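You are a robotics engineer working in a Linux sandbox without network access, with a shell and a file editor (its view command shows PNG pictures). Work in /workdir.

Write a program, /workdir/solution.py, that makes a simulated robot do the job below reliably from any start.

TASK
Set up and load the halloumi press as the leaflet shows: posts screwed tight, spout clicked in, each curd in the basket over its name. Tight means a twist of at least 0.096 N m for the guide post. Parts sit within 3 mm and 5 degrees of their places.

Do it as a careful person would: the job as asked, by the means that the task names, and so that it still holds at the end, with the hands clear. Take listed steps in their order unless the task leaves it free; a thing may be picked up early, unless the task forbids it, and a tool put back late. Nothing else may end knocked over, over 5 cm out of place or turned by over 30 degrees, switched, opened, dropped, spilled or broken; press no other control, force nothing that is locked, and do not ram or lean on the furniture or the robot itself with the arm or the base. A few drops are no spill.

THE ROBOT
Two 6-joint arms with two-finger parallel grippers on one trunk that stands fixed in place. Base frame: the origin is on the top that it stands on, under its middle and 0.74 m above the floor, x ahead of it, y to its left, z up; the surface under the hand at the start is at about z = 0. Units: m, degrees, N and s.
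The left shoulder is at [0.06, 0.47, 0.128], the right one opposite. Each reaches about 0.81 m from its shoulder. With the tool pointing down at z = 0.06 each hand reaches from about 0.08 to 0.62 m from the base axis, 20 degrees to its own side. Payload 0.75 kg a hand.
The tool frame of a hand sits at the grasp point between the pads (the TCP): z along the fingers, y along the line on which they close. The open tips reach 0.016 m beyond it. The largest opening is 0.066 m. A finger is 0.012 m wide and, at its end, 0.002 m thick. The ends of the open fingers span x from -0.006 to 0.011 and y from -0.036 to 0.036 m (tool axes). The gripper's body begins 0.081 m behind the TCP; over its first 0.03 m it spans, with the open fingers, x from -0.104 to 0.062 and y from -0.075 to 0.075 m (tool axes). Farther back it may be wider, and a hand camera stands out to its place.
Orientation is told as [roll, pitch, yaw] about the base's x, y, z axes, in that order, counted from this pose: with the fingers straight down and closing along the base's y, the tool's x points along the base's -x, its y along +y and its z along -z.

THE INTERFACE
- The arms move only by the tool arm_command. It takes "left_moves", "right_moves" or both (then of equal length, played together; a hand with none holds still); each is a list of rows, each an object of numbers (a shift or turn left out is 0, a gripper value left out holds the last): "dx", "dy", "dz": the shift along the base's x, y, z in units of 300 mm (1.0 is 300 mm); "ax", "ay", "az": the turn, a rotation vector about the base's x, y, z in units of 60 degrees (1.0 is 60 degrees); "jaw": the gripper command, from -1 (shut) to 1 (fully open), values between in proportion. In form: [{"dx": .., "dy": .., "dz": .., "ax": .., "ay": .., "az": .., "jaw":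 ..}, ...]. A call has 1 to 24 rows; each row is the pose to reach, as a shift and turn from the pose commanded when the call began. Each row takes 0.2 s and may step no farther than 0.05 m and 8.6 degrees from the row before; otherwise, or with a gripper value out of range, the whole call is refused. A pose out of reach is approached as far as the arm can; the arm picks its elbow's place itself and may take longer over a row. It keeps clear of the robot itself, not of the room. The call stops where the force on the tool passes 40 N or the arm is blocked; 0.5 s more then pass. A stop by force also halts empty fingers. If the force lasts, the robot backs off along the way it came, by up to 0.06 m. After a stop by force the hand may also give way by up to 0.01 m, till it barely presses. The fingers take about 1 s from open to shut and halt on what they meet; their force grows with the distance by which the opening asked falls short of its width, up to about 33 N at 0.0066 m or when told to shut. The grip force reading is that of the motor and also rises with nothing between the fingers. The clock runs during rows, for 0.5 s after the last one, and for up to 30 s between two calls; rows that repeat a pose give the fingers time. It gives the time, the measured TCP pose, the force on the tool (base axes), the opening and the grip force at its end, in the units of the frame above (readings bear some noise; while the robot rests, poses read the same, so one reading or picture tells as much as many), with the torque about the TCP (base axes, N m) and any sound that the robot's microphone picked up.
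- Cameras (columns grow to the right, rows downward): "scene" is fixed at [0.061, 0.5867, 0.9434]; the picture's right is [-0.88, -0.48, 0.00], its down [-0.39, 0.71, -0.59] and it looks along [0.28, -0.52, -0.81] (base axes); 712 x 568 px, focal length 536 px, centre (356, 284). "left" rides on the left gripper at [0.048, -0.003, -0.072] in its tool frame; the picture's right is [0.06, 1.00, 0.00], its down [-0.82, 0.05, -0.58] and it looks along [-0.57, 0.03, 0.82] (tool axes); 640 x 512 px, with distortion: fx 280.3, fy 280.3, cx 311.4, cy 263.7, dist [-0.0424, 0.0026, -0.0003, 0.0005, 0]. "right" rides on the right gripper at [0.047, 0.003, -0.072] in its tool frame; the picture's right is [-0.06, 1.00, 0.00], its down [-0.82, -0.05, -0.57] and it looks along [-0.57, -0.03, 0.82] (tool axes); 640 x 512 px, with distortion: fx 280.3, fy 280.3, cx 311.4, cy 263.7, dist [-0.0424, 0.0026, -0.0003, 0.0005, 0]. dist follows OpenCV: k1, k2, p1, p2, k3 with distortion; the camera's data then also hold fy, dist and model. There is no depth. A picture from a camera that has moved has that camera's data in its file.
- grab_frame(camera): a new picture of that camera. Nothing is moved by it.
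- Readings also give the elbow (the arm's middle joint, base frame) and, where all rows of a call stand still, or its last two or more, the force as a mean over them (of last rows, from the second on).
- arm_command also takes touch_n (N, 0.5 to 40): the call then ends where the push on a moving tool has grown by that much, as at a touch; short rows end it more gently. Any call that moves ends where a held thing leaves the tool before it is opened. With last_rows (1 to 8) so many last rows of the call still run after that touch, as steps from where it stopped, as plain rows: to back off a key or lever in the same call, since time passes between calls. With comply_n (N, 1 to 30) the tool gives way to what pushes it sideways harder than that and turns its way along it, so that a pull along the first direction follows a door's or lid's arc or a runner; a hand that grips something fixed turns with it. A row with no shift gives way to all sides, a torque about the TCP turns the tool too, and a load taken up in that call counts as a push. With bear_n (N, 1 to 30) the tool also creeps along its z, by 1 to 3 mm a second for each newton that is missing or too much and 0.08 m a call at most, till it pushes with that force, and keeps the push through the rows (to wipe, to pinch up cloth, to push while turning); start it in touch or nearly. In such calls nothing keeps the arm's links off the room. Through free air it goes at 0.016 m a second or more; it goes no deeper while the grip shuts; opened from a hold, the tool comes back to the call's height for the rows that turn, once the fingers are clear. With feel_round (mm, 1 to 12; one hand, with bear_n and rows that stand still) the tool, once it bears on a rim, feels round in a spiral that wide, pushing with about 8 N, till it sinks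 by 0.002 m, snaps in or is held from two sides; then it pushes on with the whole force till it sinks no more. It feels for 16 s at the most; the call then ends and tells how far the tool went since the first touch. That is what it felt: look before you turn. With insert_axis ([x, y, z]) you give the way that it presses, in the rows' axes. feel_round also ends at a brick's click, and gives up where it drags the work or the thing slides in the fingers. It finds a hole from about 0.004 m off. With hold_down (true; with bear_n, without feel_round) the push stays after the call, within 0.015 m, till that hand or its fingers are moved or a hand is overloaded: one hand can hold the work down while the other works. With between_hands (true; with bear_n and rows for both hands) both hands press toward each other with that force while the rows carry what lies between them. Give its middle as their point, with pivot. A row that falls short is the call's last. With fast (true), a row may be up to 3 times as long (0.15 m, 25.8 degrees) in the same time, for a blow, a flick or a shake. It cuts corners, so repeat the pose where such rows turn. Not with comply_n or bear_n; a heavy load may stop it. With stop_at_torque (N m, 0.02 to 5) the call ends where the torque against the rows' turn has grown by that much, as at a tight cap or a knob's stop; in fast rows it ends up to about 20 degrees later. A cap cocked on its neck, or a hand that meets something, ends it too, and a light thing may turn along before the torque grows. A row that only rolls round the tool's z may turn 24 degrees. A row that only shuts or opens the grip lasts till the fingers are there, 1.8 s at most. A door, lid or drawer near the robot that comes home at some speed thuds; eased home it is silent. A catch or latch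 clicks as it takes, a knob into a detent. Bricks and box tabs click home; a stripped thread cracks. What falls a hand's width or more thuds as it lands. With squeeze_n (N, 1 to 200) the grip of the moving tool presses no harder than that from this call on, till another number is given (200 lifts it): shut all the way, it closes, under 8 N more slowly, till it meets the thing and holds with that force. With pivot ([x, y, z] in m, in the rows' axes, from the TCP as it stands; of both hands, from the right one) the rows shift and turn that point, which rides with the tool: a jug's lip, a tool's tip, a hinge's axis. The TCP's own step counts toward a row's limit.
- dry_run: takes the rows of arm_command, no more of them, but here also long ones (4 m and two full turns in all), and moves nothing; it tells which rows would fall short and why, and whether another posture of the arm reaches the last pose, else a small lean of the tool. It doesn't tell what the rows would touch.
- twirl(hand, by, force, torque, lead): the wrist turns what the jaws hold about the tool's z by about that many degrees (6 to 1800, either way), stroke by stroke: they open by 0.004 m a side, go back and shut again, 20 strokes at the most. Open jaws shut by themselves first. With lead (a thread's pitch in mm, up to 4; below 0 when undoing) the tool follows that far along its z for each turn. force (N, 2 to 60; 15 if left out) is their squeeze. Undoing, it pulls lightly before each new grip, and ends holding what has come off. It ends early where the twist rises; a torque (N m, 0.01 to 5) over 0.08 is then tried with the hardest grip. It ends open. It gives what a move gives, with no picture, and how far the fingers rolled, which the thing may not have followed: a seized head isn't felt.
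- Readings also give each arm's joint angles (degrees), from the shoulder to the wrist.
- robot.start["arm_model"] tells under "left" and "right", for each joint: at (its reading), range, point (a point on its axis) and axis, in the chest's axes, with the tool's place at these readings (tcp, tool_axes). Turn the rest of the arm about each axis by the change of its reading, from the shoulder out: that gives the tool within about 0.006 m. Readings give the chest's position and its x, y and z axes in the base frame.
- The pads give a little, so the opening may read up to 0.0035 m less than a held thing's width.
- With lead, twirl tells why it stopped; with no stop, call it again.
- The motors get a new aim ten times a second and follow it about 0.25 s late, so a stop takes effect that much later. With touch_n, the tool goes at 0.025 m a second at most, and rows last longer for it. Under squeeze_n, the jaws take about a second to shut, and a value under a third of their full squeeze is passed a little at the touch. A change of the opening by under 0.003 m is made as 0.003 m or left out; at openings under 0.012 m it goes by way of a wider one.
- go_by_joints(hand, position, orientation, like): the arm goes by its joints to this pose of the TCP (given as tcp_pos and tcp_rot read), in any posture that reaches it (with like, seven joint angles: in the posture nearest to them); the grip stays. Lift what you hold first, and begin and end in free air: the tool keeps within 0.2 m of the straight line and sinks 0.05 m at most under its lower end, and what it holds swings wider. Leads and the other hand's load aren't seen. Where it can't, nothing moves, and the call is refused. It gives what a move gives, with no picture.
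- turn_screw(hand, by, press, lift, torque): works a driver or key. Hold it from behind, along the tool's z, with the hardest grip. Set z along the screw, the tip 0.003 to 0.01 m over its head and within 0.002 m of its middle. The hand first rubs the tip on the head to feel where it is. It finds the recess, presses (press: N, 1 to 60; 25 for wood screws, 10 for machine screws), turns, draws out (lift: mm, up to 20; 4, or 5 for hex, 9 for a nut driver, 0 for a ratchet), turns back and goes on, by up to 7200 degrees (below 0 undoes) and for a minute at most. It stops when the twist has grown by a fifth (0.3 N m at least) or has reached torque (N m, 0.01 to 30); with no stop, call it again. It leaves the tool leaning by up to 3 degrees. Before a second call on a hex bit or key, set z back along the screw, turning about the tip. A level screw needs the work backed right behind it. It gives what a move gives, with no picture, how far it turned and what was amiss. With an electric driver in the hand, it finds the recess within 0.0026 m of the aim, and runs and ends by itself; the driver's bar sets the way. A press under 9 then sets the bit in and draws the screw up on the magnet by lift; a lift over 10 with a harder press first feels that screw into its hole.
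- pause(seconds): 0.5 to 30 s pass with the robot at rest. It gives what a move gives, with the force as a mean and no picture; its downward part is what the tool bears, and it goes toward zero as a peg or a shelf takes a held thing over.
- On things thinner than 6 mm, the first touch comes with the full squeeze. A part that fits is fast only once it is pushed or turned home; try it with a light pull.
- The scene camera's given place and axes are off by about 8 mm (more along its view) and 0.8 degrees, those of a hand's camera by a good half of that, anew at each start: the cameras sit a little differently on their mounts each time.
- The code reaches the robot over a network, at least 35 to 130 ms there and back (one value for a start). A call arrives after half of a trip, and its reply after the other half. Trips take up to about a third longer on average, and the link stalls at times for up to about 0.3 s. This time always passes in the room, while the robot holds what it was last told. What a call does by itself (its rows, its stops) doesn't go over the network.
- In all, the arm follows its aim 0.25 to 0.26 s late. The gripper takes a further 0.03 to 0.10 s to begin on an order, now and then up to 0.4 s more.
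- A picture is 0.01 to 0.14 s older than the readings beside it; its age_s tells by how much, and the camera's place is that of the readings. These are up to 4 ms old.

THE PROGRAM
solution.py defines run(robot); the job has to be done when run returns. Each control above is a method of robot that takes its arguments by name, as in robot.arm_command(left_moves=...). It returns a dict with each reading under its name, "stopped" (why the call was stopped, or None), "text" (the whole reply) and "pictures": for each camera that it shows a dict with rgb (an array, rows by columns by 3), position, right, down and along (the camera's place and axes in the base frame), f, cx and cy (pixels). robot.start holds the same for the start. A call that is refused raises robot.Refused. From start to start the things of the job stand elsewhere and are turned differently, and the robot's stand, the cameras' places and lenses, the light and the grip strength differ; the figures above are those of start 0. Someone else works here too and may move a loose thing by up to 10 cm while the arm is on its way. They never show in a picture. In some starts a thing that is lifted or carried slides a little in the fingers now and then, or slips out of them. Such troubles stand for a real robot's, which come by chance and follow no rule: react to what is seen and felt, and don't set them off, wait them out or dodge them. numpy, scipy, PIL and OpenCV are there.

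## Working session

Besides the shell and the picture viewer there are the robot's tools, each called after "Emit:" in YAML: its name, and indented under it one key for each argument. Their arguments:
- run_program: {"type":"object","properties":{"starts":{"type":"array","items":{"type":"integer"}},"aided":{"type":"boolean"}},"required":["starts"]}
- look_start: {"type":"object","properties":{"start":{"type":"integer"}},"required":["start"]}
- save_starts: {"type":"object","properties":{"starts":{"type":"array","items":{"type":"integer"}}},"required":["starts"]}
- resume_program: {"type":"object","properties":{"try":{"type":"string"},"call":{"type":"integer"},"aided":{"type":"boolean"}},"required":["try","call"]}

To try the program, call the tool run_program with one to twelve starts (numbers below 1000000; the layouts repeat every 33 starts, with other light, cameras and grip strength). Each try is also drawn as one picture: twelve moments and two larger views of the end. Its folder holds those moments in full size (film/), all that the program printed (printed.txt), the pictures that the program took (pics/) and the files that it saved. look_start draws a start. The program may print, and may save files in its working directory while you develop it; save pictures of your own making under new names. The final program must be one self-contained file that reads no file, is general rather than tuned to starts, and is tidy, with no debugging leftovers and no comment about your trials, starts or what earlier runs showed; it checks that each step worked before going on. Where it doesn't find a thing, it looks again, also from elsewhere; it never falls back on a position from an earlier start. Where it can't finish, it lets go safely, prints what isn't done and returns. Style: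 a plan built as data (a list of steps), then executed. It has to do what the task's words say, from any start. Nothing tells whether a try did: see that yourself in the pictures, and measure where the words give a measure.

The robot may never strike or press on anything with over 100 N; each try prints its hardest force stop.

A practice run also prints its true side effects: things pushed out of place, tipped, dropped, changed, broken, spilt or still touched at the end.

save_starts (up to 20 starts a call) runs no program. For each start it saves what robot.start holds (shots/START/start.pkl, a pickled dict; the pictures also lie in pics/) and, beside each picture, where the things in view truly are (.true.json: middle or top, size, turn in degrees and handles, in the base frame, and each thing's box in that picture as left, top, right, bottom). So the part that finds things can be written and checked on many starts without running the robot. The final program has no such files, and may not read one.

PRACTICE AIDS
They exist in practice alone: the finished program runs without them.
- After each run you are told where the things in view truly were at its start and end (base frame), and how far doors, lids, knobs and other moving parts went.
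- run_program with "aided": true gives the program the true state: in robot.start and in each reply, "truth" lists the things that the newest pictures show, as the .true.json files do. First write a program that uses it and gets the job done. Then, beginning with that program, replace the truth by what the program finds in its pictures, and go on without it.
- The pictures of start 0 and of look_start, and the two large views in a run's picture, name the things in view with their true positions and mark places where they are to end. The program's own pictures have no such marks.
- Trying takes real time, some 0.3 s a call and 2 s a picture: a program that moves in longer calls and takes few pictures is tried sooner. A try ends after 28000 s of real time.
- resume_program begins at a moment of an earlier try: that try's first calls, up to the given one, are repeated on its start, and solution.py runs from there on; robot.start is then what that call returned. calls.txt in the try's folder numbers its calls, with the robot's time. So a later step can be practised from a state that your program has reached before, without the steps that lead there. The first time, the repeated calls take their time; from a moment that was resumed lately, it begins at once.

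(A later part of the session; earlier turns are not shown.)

```bash
cd /workdir && cat src/a_base.py src/b_shapes.py
```

```text
"""Sets up and loads the halloumi press in the order of its leaflet.

The arms first calibrate themselves from their own pictures. Every part has a
mesh model that is fitted to the edges in those pictures: on the table, in the
fingers and in its place. The job is a list of steps, each one checked by sight.
"""
import contextlib
import functools
import itertools
from dataclasses import dataclass, replace

import cv2
import numpy as np
from scipy import sparse
from scipy.spatial import cKDTree
from scipy.spatial.transform import Rotation

MM = 0.001
DEG = np.pi / 180
UP = np.array([0.0, 0.0, 1.0])
HANDS = ("left", "right")
SIDE = {"left": 1, "right": -1}


class Trouble(Exception):
    """Something did not go as it should, and may be tried again."""


class Defeat(Exception):
    """The job can't be finished."""


# ---------------------------------------------------------------- rigid poses

def turn(vector):
    return Rotation.from_rotvec(vector).as_matrix()


def turn_of(matrix):
    return Rotation.from_matrix(matrix).as_rotvec()


def spinner(axis):
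    """A function that gives the rotations about this axis by an angle or an array of them."""
    cross = np.cross(np.eye(3), axis)
    return lambda a: np.eye(3) + np.multiply.outer(np.sin(a), cross) + np.multiply.outer(1 - np.cos(a), cross @ cross)


about_x, about_y, about_z = map(spinner, np.eye(3))


def pose(position=(0, 0, 0), rotation=np.eye(3)):
    T = np.zeros((*np.broadcast_shapes(np.shape(position)[:-1], rotation.shape[:-2]), 4, 4))
    T[..., :3, :3], T[..., :3, 3], T[..., 3, 3] = rotation, position, 1
    return T


def inverse(T):
    return pose(-T[:3, :3].T @ T[:3, 3], T[:3, :3].T)


def apply(T, points):
    """The points as the pose, or each of several poses, puts them."""
    return np.asarray(points) @ T[..., :3, :3].swapaxes(-1, -2) + (T[:3, 3] if T.ndim == 2 else T[..., None, :3, 3])


def shifted(T, shift):
    return pose(T[..., :3, 3] + shift, T[..., :3, :3])


def nudged(T, twist):
    """T shifted by twist[:3] and turned about its own origin by twist[3:]."""
    return pose(T[:3, 3] + twist[:3], turn(twist[3:]) @ orthonormal(T[:3, :3]))


def twist_between(A, B):
    return np.r_[B[:3, 3] - A[:3, 3], turn_of(B[:3, :3] @ A[:3, :3].T)]


def norm(v):
    return np.linalg.norm(v, axis=-1)


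def unit(v):
    return v / np.maximum(norm(v), 1e-12)[..., None]


def orthonormal(matrix):
    u, _, v = np.linalg.svd(matrix)
    return u @ v


def wrap(angle):
    return (angle + np.pi) % (2 * np.pi) - np.pi


def heading(T):
    return np.arctan2(T[1, 0], T[0, 0])


def lean(T):
    return np.arccos(np.clip(T[..., 2, 2], -1, 1))


def tool_axes(yaw, tilt=0.0):
    """Fingers down, then tilted by tilt toward the compass direction yaw."""
    return about_z(yaw) @ about_y(np.pi - tilt)


# ----------------------------------------------------------------- kinematics

LINKS = np.array([[0, 0, 0], [0, 0, 0], [0.05955, 0, 0.3], [0, 0, 0.2], [0, 0, 0.1], [0, 0, 0.1047]])
TCP_BEYOND_ROLL = 0.095
JOINT_LOW = np.array([-120, -95, 29, -130, 18, -166]) * DEG
JOINT_HIGH = np.array([120, 66, 165, 130, 120, 166]) * DEG


def forward(shoulder, q):
    """The tool pose, and each joint's point and axis, for one set of angles or many."""
    R, p, points, axes = about_z(0 * q[..., 0]), shoulder, [], []
    for i, link in enumerate(LINKS):
        bends = i in (1, 2, 4)
        p = p + R @ link
        points.append(p)
        axes.append(R[..., 1 if bends else 2])
        R = R @ (about_y if bends else about_z)(q[..., i])
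    return pose(p + R[..., 2] * TCP_BEYOND_ROLL, R), np.stack(points, -2), np.stack(axes, -2)


def backward(shoulder, T, least_elbow=0.0):
    """Joint angles with the elbow up and the wrist unflipped. Out of reach, the hand falls short."""
    wrist = T[..., :3, 3] - T[..., :3, 2] * (LINKS[5, 2] + TCP_BEYOND_ROLL) - shoulder
    upper, fore, crook = norm(LINKS[2]), LINKS[3, 2] + LINKS[4, 2], np.arctan2(LINKS[2, 0], LINKS[2, 2])
    bend = np.arccos(np.clip((norm(wrist) ** 2 - upper ** 2 - fore ** 2) / (2 * upper * fore), -1, 1))
    bend = np.maximum(bend, least_elbow - crook)
    waist = np.arctan2(wrist[..., 1], wrist[..., 0])
    lift = (np.arctan2(norm(wrist[..., :2]), wrist[..., 2]) - crook
            - np.arctan2(fore * np.sin(bend), upper + fore * np.cos(bend)))
    W = (about_z(waist) @ about_y(lift + bend + crook)).swapaxes(-1, -2) @ T[..., :3, :3]
    return np.stack([waist, lift, bend + crook, np.arctan2(W[..., 1, 2], W[..., 0, 2]),
                     lean(W), np.arctan2(W[..., 2, 1], -W[..., 2, 0])], -1)


def within_limits(q, grace=0.0):
    return bool(((JOINT_LOW - grace < q) & (q < JOINT_HIGH + grace)).all())


# --------------------------------------------------------------------- shapes
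# A shape is a list of lofts: stacks of closed rings of points, in millimetres.

def lathe(profile, x=0.0, y=0.0, sides=32):
    """A round body from (radius, height) pairs, bottom first and up the outside."""
    a = np.arange(sides) * 2 * np.pi / sides
    return np.array([np.c_[x + r * np.cos(a), y + r * np.sin(a), np.full(sides, z)] for r, z in profile])


def solid(*rings):
    """A convex body between anticlockwise rings, closed at both ends."""
    rings = np.array(rings, float)
    ends = [np.broadcast_to(ring.mean(0), ring.shape) for ring in (rings[0], rings[-1])]
    return np.array([ends[0], *rings, ends[1]])


def prism(outline, z0, z1):
    return solid(*[[(x, y, z) for x, y in outline] for z in (z0, z1)])


def box(x0, x1, y0, y1, z0, z1, chamfer=0):
    levels = [(chamfer, z0), (0, z0 + chamfer), (0, z1 - chamfer), (chamfer, z1)] if chamfer else [(0, z0), (0, z1)]
    return solid(*[[(x0 + c, y0 + c, z), (x1 - c, y0 + c, z), (x1 - c, y1 - c, z), (x0 + c, y1 - c, z)] for c, z in levels])


def hoop(inner, outer, z0, z1, x=0.0, y=0.0):
    return lathe([(outer, z0), (outer, z1), (inner, z1), (inner, z0)], x, y, 24)


def mirrored(loft):
    return loft[:, ::-1] * [1, -1, 1]


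class Shape:
    """Triangles (what it hides), edge samples (what it looks like) and skin points (what it touches).
    The true edges may stray from the samples by its roughness."""

    def __init__(self, lofts, step=2.0, grain=3.0, rough=0.15):
        self.lofts = [rings.reshape(-1, 3) * MM for rings in lofts]
        triangles, edges = [], []
        for rings in lofts:
            ahead = np.roll(rings, -1, 1)
            a, b, c, d = rings[:-1], ahead[:-1], ahead[1:], rings[1:]
            normal = unit(np.cross(c - a, d - b))
            triangles += [np.stack([a, b, c], 2), np.stack([a, c, d], 2)]
            padded = np.concatenate([-normal[:1], normal, -normal[-1:]])
            edges.append(np.stack([rings, ahead, padded[:-1], padded[1:]], 2).reshape(-1, 4, 3))
            walls = slice(int(np.ptp(rings[0], axis=0).max() == 0),
                          len(a) - int(np.ptp(rings[-1], axis=0).max() == 0))
            edges.append(np.stack([a, d, np.roll(normal, 1, 1), normal], 2)[walls].reshape(-1, 4, 3))
        triangles = np.concatenate([t.reshape(-1, 3, 3) for t in triangles])
        area = norm(np.cross(triangles[:, 1] - triangles[:, 0], triangles[:, 2] - triangles[:, 0])) / 2
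        self.triangles = triangles[area > 1e-6] * MM

        edges = np.concatenate(edges)
        count = np.ceil(norm(edges[:, 1] - edges[:, 0]) / step).astype(int)
        share = np.concatenate([(np.arange(n) + 0.5) / max(n, 1) for n in count])[:, None]
        edges = np.repeat(edges, count, 0)
        self.points = (edges[:, 0] * (1 - share) + edges[:, 1] * share) * MM
        self.tangents = unit(edges[:, 1] - edges[:, 0])
        self.normals = edges[:, 2:]
        self.crease = (self.normals[:, 0] * self.normals[:, 1]).sum(1) < 0.7
        self.rough = np.full(len(edges), rough * MM)

        rng = np.random.default_rng(0)
        chosen = rng.choice(len(area), int(6 * area.sum() / grain ** 2), p=area / area.sum())
        skin = np.einsum("nk,nkd->nd", rng.dirichlet([1, 1, 1], len(chosen)), triangles[chosen])
        skin = np.vstack([self.points[self.crease] / MM, skin])
        self.skin = skin[np.unique(np.floor(skin / grain), axis=0, return_index=True)[1]] * MM
        corners = self.triangles.reshape(-1, 3)
        self.centre = (corners.min(0) + corners.max(0)) / 2
        self.radius = norm(corners - self.centre).max()


# The board's frame: origin on the table under the middle of its top, x away from the names.
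DECK = 86
FRONT = -50
DECK_HALF = np.array([50, 180]) * MM
RING_Y = (99, 33, -33, -99)
NAME_Y = {99: 99, 33: 42}
STUD_Y = 157
STUD_TOP = 95.5
CUP_SEAT = (-105, 0, 8.7)
CRADLE_SEAT = (FRONT - 0.6, 0, 66.5)
PEG_Y = 66
PEG_TOP = 55
BEAM_TOP = 16
POST_LENGTH, POST_WIDTH = 125, 18
CURD_HEIGHT = 44
BASKET_FLOOR = 3.7
FOLLOWER_HEIGHT = 30
SLATE_TOP = 5.3

SPOUT_FLOOR = prism([(0, -11.8), (21.5, -11.8), (49.7, -7), (49.7, 7), (21.5, 11.8), (0, 11.8)], 0, 2.5)
SPOUT_WALLS = [box(0, 21.5, 9.3, 11.8, 2.5, 16), prism([(21.5, 9.3), (49.7, 4.3), (49.7, 7), (21.5, 11.9)], 2.5, 10.7)]
BOARD_SIDES = [box(-60, 60, 130, 160, 0, 61, 1.5), box(-70, FRONT, 13, 16.4, 66.5, 71.5),
               lathe([(3.7, DECK), (3.7, STUD_TOP), (0, STUD_TOP)], 0, STUD_Y, 16)]
SHAPES = {
    "board": Shape([box(FRONT, -FRONT, -180, 180, 61, DECK, 2), box(-139, -39.5, -34, 34, 0, 7.5),
                    box(-39.5, -8.5, -130, 130, 0, 7), box(-70, FRONT, -16.4, 16.4, 59, 66.5),
                    hoop(24.1, 28.1, 7.5, 13.5, CUP_SEAT[0]), *[hoop(27, 31.7, DECK, 91, 0, y) for y in RING_Y],
                    *BOARD_SIDES, *map(mirrored, BOARD_SIDES)], step=3),
    "beam": Shape([box(-18, 18, -176, 176, 0, BEAM_TOP, 0.6),
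                   *[lathe([(10, BEAM_TOP), (10, BEAM_TOP - 0.5)], 0, y, 24) for y in (-STUD_Y, STUD_Y)],
                   *[lathe([(6, BEAM_TOP), (6, 50), (3.7, PEG_TOP), (0, PEG_TOP)], 0, y, 16) for y in (-PEG_Y, PEG_Y)]]),
    "post": Shape([lathe([(0, 0), (15.5, 0), (15.5, 12), (9, 12), (9, 115), (6, POST_LENGTH), (0, POST_LENGTH)])]),
    "cup": Shape([lathe([(0, 0), (22.8, 0), (26.2, 46), (23, 46), (20.7, 5), (20, 3.6), (18.6, 3), (0, 3)])], rough=0.3),
    "spout": Shape([SPOUT_FLOOR, *SPOUT_WALLS, *map(mirrored, SPOUT_WALLS)], step=1.5, grain=2),
    "basket": Shape([lathe([(0, 0), (24.9, 0), (29, 35.8), (26.1, 35.8), (22.9, 6), (22.2, 4.4), (20.7, BASKET_FLOOR),
                            (0, BASKET_FLOOR)])], rough=0.6),
    "curd": Shape([lathe([(0, 0), (18, 0), (19.4, 0.4), (20.4, 1.4), (20.9, 2.8), (24.3, 41.5), (24, 42.8), (23.1, 43.7),
                          (21.8, CURD_HEIGHT), (0, CURD_HEIGHT)])]),
    "follower": Shape([lathe([(0, 0), (22.65, 0), (23.45, 0.8), (23.45, 7.2), (22.65, 8), (8.8, 8), (8.8, 29.5),
                              (8.3, FOLLOWER_HEIGHT), (0, FOLLOWER_HEIGHT)])]),
    "weight": Shape([lathe([(6.5, 0), (24.8, 0), (24.8, 29.8), (6.5, 29.8), (6.5, 0)])]),
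    "leaflet": Shape([solid([(0, -210, 4), (3, -210, 4), (3, 210, 4), (0, 210, 4)],
                            [(148, -210, 266), (151, -210, 266), (151, 210, 266), (148, 210, 266)]),
                      box(3, 160, -210, 210, 0, 4)], step=6, grain=6),
    "slate": Shape([box(-165, 165, -33.6, 33.6, 0, SLATE_TOP)], step=4, grain=4),
}

# The robot's own bases and pole; one finger in the tool's axes, its gripping face at y = 0; the gripper's body.
FIXTURES = Shape([*[lathe([(103, 0), (103, 170), (0, 170)], 60, y) for y in (-470, 470)],
                  lathe([(58, 0), (58, 45), (40, 45), (40, 110), (30, 110), (30, 700), (0, 700)], -18)], step=5, grain=5)
FINGER_BLADE = solid([(-28, 5, -56), (22, 5, -56), (22, 28.5, -56), (-28, 28.5, -56)],
                     [(-25, 4, -42), (21.5, 4, -42), (21.5, 28, -42), (-25, 28, -42)],
                     [(-2, 0, 15.4), (7, 0, 17.9), (7, 2, 17.9), (-2, 2, 15.4)])
FINGER_ROOT = box(-20, 27, 7, 29, -76, -42)
FINGERS = {1: Shape([FINGER_BLADE, FINGER_ROOT], step=4, grain=5),
           -1: Shape([mirrored(FINGER_BLADE), mirrored(FINGER_ROOT)], step=4, grain=5)}
GRIPPER_BODY = Shape([box(-22, 22, -76, 76, -100, -76), box(-108, -30, -25, 25, -130, -81), box(26, 64, -9, 9, -93, -70),
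                      lathe([(0, -220), (48, -220), (48, -135), (32, -104)], sides=12)], step=8, grain=12)
```

```bash
cd /workdir && cat src/c_sight.py src/d_arm.py
```

```text
# ------------------------------------------------------- pictures and fitting

OPPONENT = np.array([[0.3, 0.5, 0.2], [1.2, -1.2, 0.0], [0.5, 0.5, -1.0]], np.float32)
TINT = np.array([[0.3, 0.5, 0.2], [1, -1, 0], [0, 1, -1]], np.float32)
NEAR_PLANE = 0.01


@dataclass(eq=False)
class Thing:
    kind: str
    pose: np.ndarray
    flavour: str = ""
    placed: bool = False
    lost: bool = False

    @property
    def shape(self):
        return SHAPES[self.kind]

    @property
    def centre(self):
        return apply(self.pose, self.shape.centre)

    @property
    def marks(self):
        """A few points spread over it."""
        return apply(self.pose, self.shape.skin[::40])

    @property
    def turns(self):
        """Whether a turn about the upright changes its look."""
        return self.kind in ("beam", "spout") or abs(self.pose[2, 2]) < 0.7

    @property
    def tipped(self):
        return bool(lean(self.pose) > 30 * DEG)


class Assembly:
    """The edges and triangles of things that move as one, in the frame of the first."""

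    def __init__(self, things):
        parts = [(thing.shape, inverse(things[0].pose) @ thing.pose) for thing in things]
        self.points = np.concatenate([apply(T, shape.points) for shape, T in parts])
        self.triangles = np.concatenate([apply(T, shape.triangles) for shape, T in parts])
        self.tangents = np.concatenate([shape.tangents @ T[:3, :3].T for shape, T in parts])
        self.normals = np.concatenate([shape.normals @ T[:3, :3].T for shape, T in parts])
        self.crease = np.concatenate([shape.crease for shape, _ in parts])
        self.rough = np.concatenate([shape.rough for shape, _ in parts])
        self.centre = things[0].shape.centre
        self.radius = norm(self.points - self.centre).max()


class View:
    """One picture of a hand's camera. Its place follows the arm's present calibration."""

    def __init__(self, arm, picture, told_pose):
        self.arm, self.told_pose, self.opening, self.rgb = arm, told_pose, arm.opening, picture["rgb"]
        self.focal = np.array([picture["f"], picture.get("fy", picture["f"])])
        self.centre = np.array([picture["cx"], picture["cy"]])
        self.dist = np.array(picture.get("dist", np.zeros(5)), float)
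        self.size = np.array(self.rgb.shape[1::-1])
        self.colour = cv2.GaussianBlur(self.rgb.astype(np.float32), (0, 0), 0.6) @ OPPONENT.T
        self.locate()

    def locate(self):
        self.reading = backward(self.arm.told_shoulder, self.told_pose @ inverse(self.arm.told_mount))
        self.stand_at(self.arm.tool_at(self.reading + self.arm.offsets))

    def stand_at(self, tool):
        self.tool, self.pose = tool, tool @ self.arm.mount
        self.eye = self.pose[:3, 3]

    def project(self, points):
        local = (points - self.eye) @ self.pose[:3, :3]
        flat = local[..., :2] / np.maximum(local[..., 2:], 1e-3)
        x, y = np.moveaxis(flat.clip(-2.2, 2.2), -1, 0)
        r = x * x + y * y
        k1, k2, p1, p2, k3 = self.dist
        gain = 1 + r * (k1 + r * (k2 + r * k3))
        return np.stack([x * gain + 2 * p1 * x * y + p2 * (r + 2 * x * x),
                         y * gain + 2 * p2 * x * y + p1 * (r + 2 * y * y)], -1) * self.focal + self.centre

    def undistort(self, pixels):
        K = np.array([[self.focal[0], 0, self.centre[0]], [0, self.focal[1], self.centre[1]], [0, 0, 1]])
        return cv2.undistortPoints(np.asarray(pixels, float).reshape(-1, 1, 2), K, self.dist)[:, 0]

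    def inside(self, pixels, border=4):
        return ((pixels > border) & (pixels < self.size - 1 - border)).all(-1)

    def sample(self, pixels, image=None):
        image = self.colour if image is None else image
        return cv2.remap(image, pixels.astype(np.float32), None, cv2.INTER_LINEAR, borderMode=cv2.BORDER_REPLICATE)

    def finger_poses(self):
        return {side: self.tool @ pose((0, side * self.opening / 2, 0)) for side in FINGERS}

    def clear_mask(self):
        """1 where the fingers don't cover the picture."""
        mask = np.ones(self.rgb.shape[:2], np.uint8)
        for side, T in self.finger_poses().items():
            for loft in FINGERS[side].lofts:
                cv2.fillConvexPoly(mask, cv2.convexHull(self.project(apply(T, loft)).astype(np.int32)), 0)
        return cv2.erode(mask, np.ones((7, 7), np.uint8))

    def shows(self, points):
        """The pixels of a grid of points, and whether each lies in the picture, clear of the fingers."""
        pixels = self.project(points)
        ahead = (points - self.eye) @ self.pose[:3, 2] > NEAR_PLANE
        return pixels, ahead & self.inside(pixels) & (self.sample(pixels, self.clear_mask()) > 0)

    def tint(self, pixels):
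        """Lightness, redness and yellowness, against those of the table top."""
        return np.log(self.sample(pixels, self.rgb).astype(np.float32) + 10) @ TINT.T - self.arm.table_tint

    def hidden(self, points, bodies):
        """Which points lie behind one of the bodies, given as (shape, pose)."""
        rays = points - self.eye
        reach = norm(rays)
        rays = rays / reach[:, None]
        hidden = np.zeros(len(points), bool)
        for shape, T in bodies:
            middle = apply(T, shape.centre) - self.eye
            along = (rays @ middle).clip(0, reach)
            near = np.flatnonzero(norm(middle - rays * along[:, None]) < shape.radius)
            if len(near):
                corners = apply(T, shape.triangles) - self.eye
                sides = np.cross(corners, np.roll(corners, -1, 1))
                volume = (sides[:, 0] * corners[:, 2]).sum(1)
                sides, volume = sides[volume < 0], volume[volume < 0]
                share = (rays[near] @ sides.reshape(-1, 3).T).reshape(len(near), -1, 3)
                hit = (share <= 0).all(2) & (share.sum(2) * (reach[near, None] - MM) < volume)
                hidden[near] |= hit.any(1)
        return hidden

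    def outline(self, shape, T, others=(), most=400):
        """Indices of the shape's edge samples that this picture should show."""
        facing = np.einsum("nkd,nd->nk", shape.normals, apply(inverse(T), self.eye) - shape.points) > 0
        index = np.flatnonzero((facing[:, 0] != facing[:, 1]) | (shape.crease & facing.any(1)))
        points = apply(T, shape.points[index])
        index = index[self.inside(self.project(points)) & ((points - self.eye) @ self.pose[:3, 2] > NEAR_PLANE)]
        index = index[::1 + len(index) // (2 * most)]
        bodies = [(shape, T), *[(FINGERS[s], F) for s, F in self.finger_poses().items()],
                  *[(other.shape, other.pose) for other in others]]
        return index[~self.hidden(apply(T, shape.points[index]), bodies)]

    def across(self, points, tangents):
        """Pixels of edge samples, the edges' normals there, and pixels moved along these per metre."""
        pixels = self.project(points)
        slopes = np.stack([self.project(points + 1e-4 * axis) - pixels for axis in np.eye(3)], -1) / 1e-4
        normals = unit(np.einsum("nkd,nd->nk", slopes, tangents))[:, ::-1] * [1, -1]
        return pixels, normals, np.einsum("nk,nkd->nd", normals, slopes)

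    def edge_strength(self, pixels, normals, reach):
        """Edge contrast, in 0..1, at half-pixel steps from -reach to reach across each edge."""
        steps = np.arange(-2 * reach - 2, 2 * reach + 3) / 2
        line = pixels[:, None] + normals[:, None] * steps[:, None]
        along = normals[:, None, ::-1] * [1.2, -1.2]
        profile = (self.sample(line - along) + self.sample(line) + self.sample(line + along)) / 3
        slope = norm(profile[:, 3:-1] - profile[:, 1:-3]) / (profile[:, 2:-2, 0] + 30)
        return slope / (slope + 0.06)

    def find_edges(self, pixels, normals, reach):
        """The offset of the nearest clear edge across each sample, and its contrast."""
        strength = self.edge_strength(pixels, normals, reach)
        left, mid, right = strength[:, :-2], strength[:, 1:-1], strength[:, 2:]
        offsets = np.arange(1 - 2 * reach, 2 * reach) / 2
        merit = ((mid >= left) & (mid > right)) * mid ** 2 * np.exp(-(offsets / reach) ** 2)
        pick = np.arange(len(pixels)), merit.argmax(1)
        fine = (left - right)[pick] / np.minimum(4 * (left - 2 * mid + right)[pick], -1e-6)
        return offsets[pick[1]] + fine.clip(-0.25, 0.25), mid[pick] * (merit[pick] > 0)


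def lattice(play, radius, most=6000):
    """Evenly spaced twists from minus to plus each column of play, and the step between them at that radius."""
    sizes, step = norm(play[:3].T) + radius * norm(play[3:].T), 0.8 * MM
    while np.prod(2 * np.rint(sizes / step) + 1) > most:
        step *= 1.1
    steps = [np.arange(-n, n + 1) / max(n, 1) for n in np.rint(sizes / step)]
    return np.stack(np.meshgrid(*steps), -1).reshape(-1, 6) @ play.T, step


def search(shape, T, views, play, others):
    """The nudge of T, within the play, that lays the most edges on edges in the pictures."""
    twists, step = lattice(play, 0.6 * shape.radius)
    scores = np.zeros(len(twists))
    for view in views:
        index = view.outline(shape, T, others, 120)
        if len(index) < 10:
            continue
        points = apply(T, shape.points[index])
        pixels, normals, slopes = view.across(points, shape.tangents[index] @ T[:3, :3].T)
        moves = twists @ np.c_[slopes, np.cross(points - T[:3, 3], slopes)].T
        reach = int(min(np.abs(moves).max(), 60)) + 2
        width = 1 + 2 * int(np.median(norm(slopes) * (step / 2 + shape.rough[index])))
        strength = cv2.blur(cv2.dilate(view.edge_strength(pixels, normals, reach), np.ones((1, width))), (width + 2, 1))
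        steps = np.rint(2 * (moves + reach)).astype(int).clip(0, 4 * reach)
        scores += strength[np.arange(len(index)), steps].sum(1)
    return nudged(T, twists[scores.argmax()])


def refine(shape, T, views, prior, doubt, others):
    """Least-squares fit of the pose to the pictures' edges, starting from T.

    The columns of doubt are the twists by which the prior pose may be off.
    Gives the pose and the share of the expected edges that were found there.
    """
    stiffness = np.linalg.inv(doubt @ doubt.T + 1e-12 * np.eye(6))
    for round_, reach in enumerate((4, 3, 2, 2)):
        if round_ % 2 == 0:
            outlines = [view.outline(shape, T, others) for view in views]
        if sum(map(len, outlines)) < 15:
            return T, 0.0
        samples = []
        for view, index in zip(views, outlines):
            if len(index):
                points = apply(T, shape.points[index])
                pixels, normals, slopes = view.across(points, shape.tangents[index] @ T[:3, :3].T)
                stray = shape.rough[index] * norm(slopes)
                samples.append((np.c_[slopes, np.cross(points - T[:3, 3], slopes)], stray,
                                *view.find_edges(pixels, normals, reach + round(np.median(stray)))))
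        rows, stray, offsets, contrast = map(np.concatenate, zip(*samples))
        step, error = np.zeros(6), twist_between(T, prior)
        for _ in range(4):
            miss = offsets - rows @ step
            weight = contrast ** 2 / (1 + 4 * stray ** 2) / (1 + (miss / (0.3 * reach + 2 * stray)) ** 2) ** 2
            step = np.linalg.solve((rows.T * weight) @ rows + stiffness,
                                   (rows.T * weight) @ offsets + stiffness @ error)
        T = nudged(T, step)
        found = float(np.mean((np.abs(miss) < np.hypot(1, 1.5 * stray)) * np.clip(contrast / 0.4, 0, 1) ** 2))
    return T, found


def best_fit(shape, T, views, doubt, plays, others):
    """The fit within the doubt round T, or one within a wider play where that comes out clearly better."""
    best = refine(shape, T, views, T, doubt, others)
    for play in plays:
        wider = refine(shape, search(shape, T, views, play, others), views, T, np.c_[doubt, play / 3], others)
        if wider[1] > best[1] + 0.04:
            best = wider
    return best


def spread_of(x=0.0, y=0.0, z=0.0, roll=0.0, pitch=0.0, yaw=0.0, axes=np.eye(3), pivot=np.zeros(3)):
    """Twists, as columns, of so many millimetres along the axes and degrees about them, round the pivot."""
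    twists = np.block([[axes, np.cross(pivot, axes.T).T], [np.zeros((3, 3)), axes]])
    return twists * np.r_[np.array([x, y, z]) * MM, np.array([roll, pitch, yaw]) * DEG]


# ----------------------------------------------------------------------- arms

WEIGHTS = 9.81 * np.array([0, 0, 0.86, 0, 0.51, 0.65])
COMPLIANCE = np.array([0, 0.17, 0.15, 0.6, 0.4, 0]) * DEG
FRICTION = np.array([0.27, 0.2, 0.25, 0.03, 0.08, 0.05]) * DEG
FRICTION_PER_SAG = 0.3
WAKE_UP = np.array([0, 0, 0, 0, 0, 0.9]) * DEG
WIDEST = 0.066
ROW_SHIFT, ROW_TURN = 0.03, 6 * DEG
PATH_ROWS = 18


def camera_pose(picture):
    return pose(picture["position"], orthonormal(np.c_[picture["right"], picture["down"], picture["along"]]))


class Arm:
    """One arm, in true angles and poses. Its moves make up for the sag and friction of its joints."""

    def __init__(self, robot, hand):
        model, chest = robot.start["arm_model"][hand], np.array(robot.start["chest position"])
        self.robot, self.hand = robot, hand
        self.shoulder = self.told_shoulder = np.round(chest + model["point"][1], 3)
        self.offsets, self.load, self.jaw, self.mounts_seen = np.zeros(6), 0.0, WIDEST, []
        self.friction, self.table_tint = FRICTION, np.zeros(3, np.float32)
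        self.cargo, self.held, self.shunned, self.clicked = None, None, [], False
        self.read(robot.start)
        self.mount = self.told_mount = inverse(self.tool) @ camera_pose(robot.start["pictures"][hand])
        self.command = self.reading + self.sag(self.reading)

    def read(self, reply):
        axes = Rotation.from_euler("xyz", reply[self.hand + "_tcp_rot"], degrees=True).as_matrix() @ tool_axes(0)
        self.reading = backward(self.told_shoulder, pose(reply[self.hand + "_tcp_pos"], axes))
        self.opening = reply[self.hand + "_gripper_width"]
        self.reply = reply
        if self.cargo:
            self.cargo.pose = self.tool @ self.held

    def hold(self, thing):
        """From now on the thing's pose rides with the tool."""
        self.cargo, self.held = thing, inverse(self.tool) @ thing.pose

    @property
    def cargo_skin(self):
        return apply(self.held, self.cargo.shape.skin[::3]) if self.cargo else np.zeros((0, 3))

    @property
    def q(self):
        return self.reading + self.offsets

    @property
    def tool(self):
        return self.tool_at(self.q)

    def tool_at(self, q):
        return forward(self.shoulder, q)[0]

    def line(self, A, B):
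        """Joint angles along the straight line from A to B, or None where it leaves the arm's reach."""
        twist = twist_between(A, B)
        count = 2 + int(max(norm(twist[:3]) / 0.008, norm(twist[3:]) / (3 * DEG)))
        path = np.array([backward(self.shoulder, nudged(A, twist * share)) for share in np.linspace(0, 1, count)])
        return path if within_limits(path[1:], 5 * DEG) and np.abs(np.diff(path, axis=0)).max() < 30 * DEG else None

    @property
    def holding(self):
        return self.jaw == 0 and self.opening > 5 * MM

    @property
    def twist(self):
        """The torque on the tool about the upright, with the joints' friction."""
        return self.reply[self.hand + "_moment"][2]

    def sag(self, q):
        """By how much the command has to lead the joints so that they bear the arm and its load."""
        T, points, axes = forward(self.shoulder, q)
        levers = np.cross(axes[:, None], np.vstack([points, T[:3, 3]]) - points[:, None])[..., 2]
        return COMPLIANCE * (np.triu(levers) @ np.r_[WEIGHTS, self.load])

    def send(self, commands, **options):
        start, rows = forward(self.shoulder, self.command)[0], []
        jump = twist_between(start, forward(self.shoulder, commands[0])[0])
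        lead_in = np.linspace(self.command, commands[0], 2 + int(norm(jump[:3]) / 0.04 + norm(jump[3:]) / (8 * DEG)))
        for command in [*lead_in[1:], *commands[1:]]:
            twist = twist_between(start, forward(self.shoulder, command)[0]) / np.repeat([0.3, 60 * DEG], 3)
            rows.append(dict(zip(("dx", "dy", "dz", "ax", "ay", "az"), twist.tolist()), jaw=2 * self.jaw / WIDEST - 1))
        try:
            self.read(self.robot.arm_command(**{self.hand + "_moves": rows}, **options))
        except self.robot.Refused as refusal:
            raise Trouble(f"a move of the {self.hand} arm was refused: {refusal}")
        self.command = commands[-1]
        self.clicked |= any(sound in self.reply["text"] for sound in ("snap", "click"))
        if self.reply["stopped"] or "out of reach" in self.reply["text"]:
            self.command = self.reading + self.sag(self.reading)
            self.balk(self.reply["stopped"] or "out of reach")

    def balk(self, reason):
        """Gives up a move. Unless that is for a lost load, later plans shun the posture."""
        if "left the tool" in reason:
            self.jaw = self.opening
        else:
            self.shunned.append(self.q)
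        raise Trouble(f"the {self.hand} arm was stopped: {reason}")

    def relax(self):
        self.send([self.reading + self.sag(self.reading)] * 2)

    def drive(self, targets, free=True, relax=True):
        """One call through the targets. After a move through free air, the miss corrects the next commands."""
        start, targets, way, commands = self.reading, targets - self.offsets, np.zeros(6), []
        for q, step in zip(targets, np.diff([start, *targets], axis=0)):
            way, sag = np.where(np.abs(step) > 0.01 * DEG, np.sign(step), way), self.sag(q)
            commands.append(q + sag + way * (self.friction + FRICTION_PER_SAG * np.abs(sag)))
        rest = targets[-1] + sag
        self.send(commands + [commands[-1] + WAKE_UP, commands[-1] - WAKE_UP, rest + WAKE_UP, rest] * relax)
        if free:
            miss, slid = (targets[-1] - self.reading).clip(-DEG, DEG), np.abs(targets[-1] - start) > DEG
            self.command = self.command - 0.4 * np.abs(way) * miss
            self.friction = np.clip(self.friction + 0.1 * slid * way * miss, 0, 3 * FRICTION)

    def follow(self, path, pace=1.0, free=True):
        """Runs along a path of joint angles, easing in and out."""
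        path = np.array(path)
        tools = [self.tool_at(q) for q in path]
        twists = np.array([twist_between(a, b) for a, b in zip(tools, tools[1:])])
        rows = np.maximum(norm(twists[:, :3]) / ROW_SHIFT, norm(twists[:, 3:]) / ROW_TURN)
        clock = np.r_[0, np.cumsum(rows / pace + 1e-6)]
        calls = int(clock[-1] / (PATH_ROWS - 3)) + 1
        span = clock[-1] / calls
        speeds = np.ones(int(span) + 1) if span < 2 else np.r_[0.3, 0.7, np.ones(int(span) - 1), 0.6, 0.25, 0.08]
        for call in range(calls):
            times = span * (call + np.cumsum(speeds) / speeds.sum())
            self.drive(np.array([np.interp(times, clock, joint) for joint in path.T]).T, free)

    def glide(self, T, pace=1.0, free=True):
        path = self.line(self.tool, T)
        if path is None:
            raise Trouble(f"the {self.hand} arm has no straight way there")
        self.follow(path, pace, free)

    def miss(self, T, tip):
        """The twist that would take the tool to T, with its shift measured at the tip, a point of the tool."""
        return twist_between(self.tool @ pose(tip), T @ pose(tip))

    def inch(self, T, tip, arc, free=True):
        """A step of a few millimetres. The wrist stands in for the sticky waist and elbow where it can."""
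        tool, points, axes = forward(self.shoulder, self.q)
        weights = np.repeat([1, 0.02], 3)
        slopes, miss = np.c_[np.cross(axes, apply(tool, tip) - points), axes], self.miss(T, tip)
        for moving in ([1, 3, 4, 5], [0, 1, 3, 4, 5], [1, 2, 3, 4, 5], [0, 1, 2, 3, 4, 5]):
            step = np.zeros(6)
            step[moving] = np.linalg.lstsq((slopes[moving] * weights).T, miss * weights, rcond=1e-3)[0]
            if norm((miss - step @ slopes)[3:]) < 0.75 * arc:
                break
        self.drive(self.q + step * [[0.6], [1]], free)

    def settle(self, T, tip, within=0.8 * MM, arc=1.2 * DEG):
        """Corrects the pose in free air till the tip is off by no more than that, or twice as much in height."""
        for attempt in range(12):
            miss, lenience = self.miss(T, tip), 1.2 ** max(attempt - 3, 0)
            off = norm(miss[:3] * [1, 1, 0.5])
            if off < within * lenience and norm(miss[3:]) < arc * lenience:
                return
            if attempt >= 3 and off > 4 * MM:
                break
            if norm(miss[:3]) > 6 * MM or norm(miss[3:]) > 3 * DEG:
                self.glide(T, 0.3)
            else:
                self.inch(T, tip, arc)
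        self.relax()
        self.balk("it is held up")

    def grip(self, opening, **limit):
        self.jaw = float(np.clip(opening, 0, WIDEST))
        self.send([self.command] * 3, **limit)

    def press(self, force):
        """Bears down where the tool stands, harder and harder, till a click has been heard."""
        q, load = self.q, self.load
        try:
            for self.load in -np.arange(10, force + 1, 5):
                if not self.clicked:
                    self.drive(q[None], free=False)
        finally:
            self.load = load

    def look(self):
        picture = self.robot.grab_frame(camera=self.hand)["pictures"][self.hand]
        told_tool = forward(self.told_shoulder, self.reading)[0]
        self.mounts_seen.append(inverse(told_tool) @ camera_pose(picture))
        return View(self, picture, camera_pose(picture))
```

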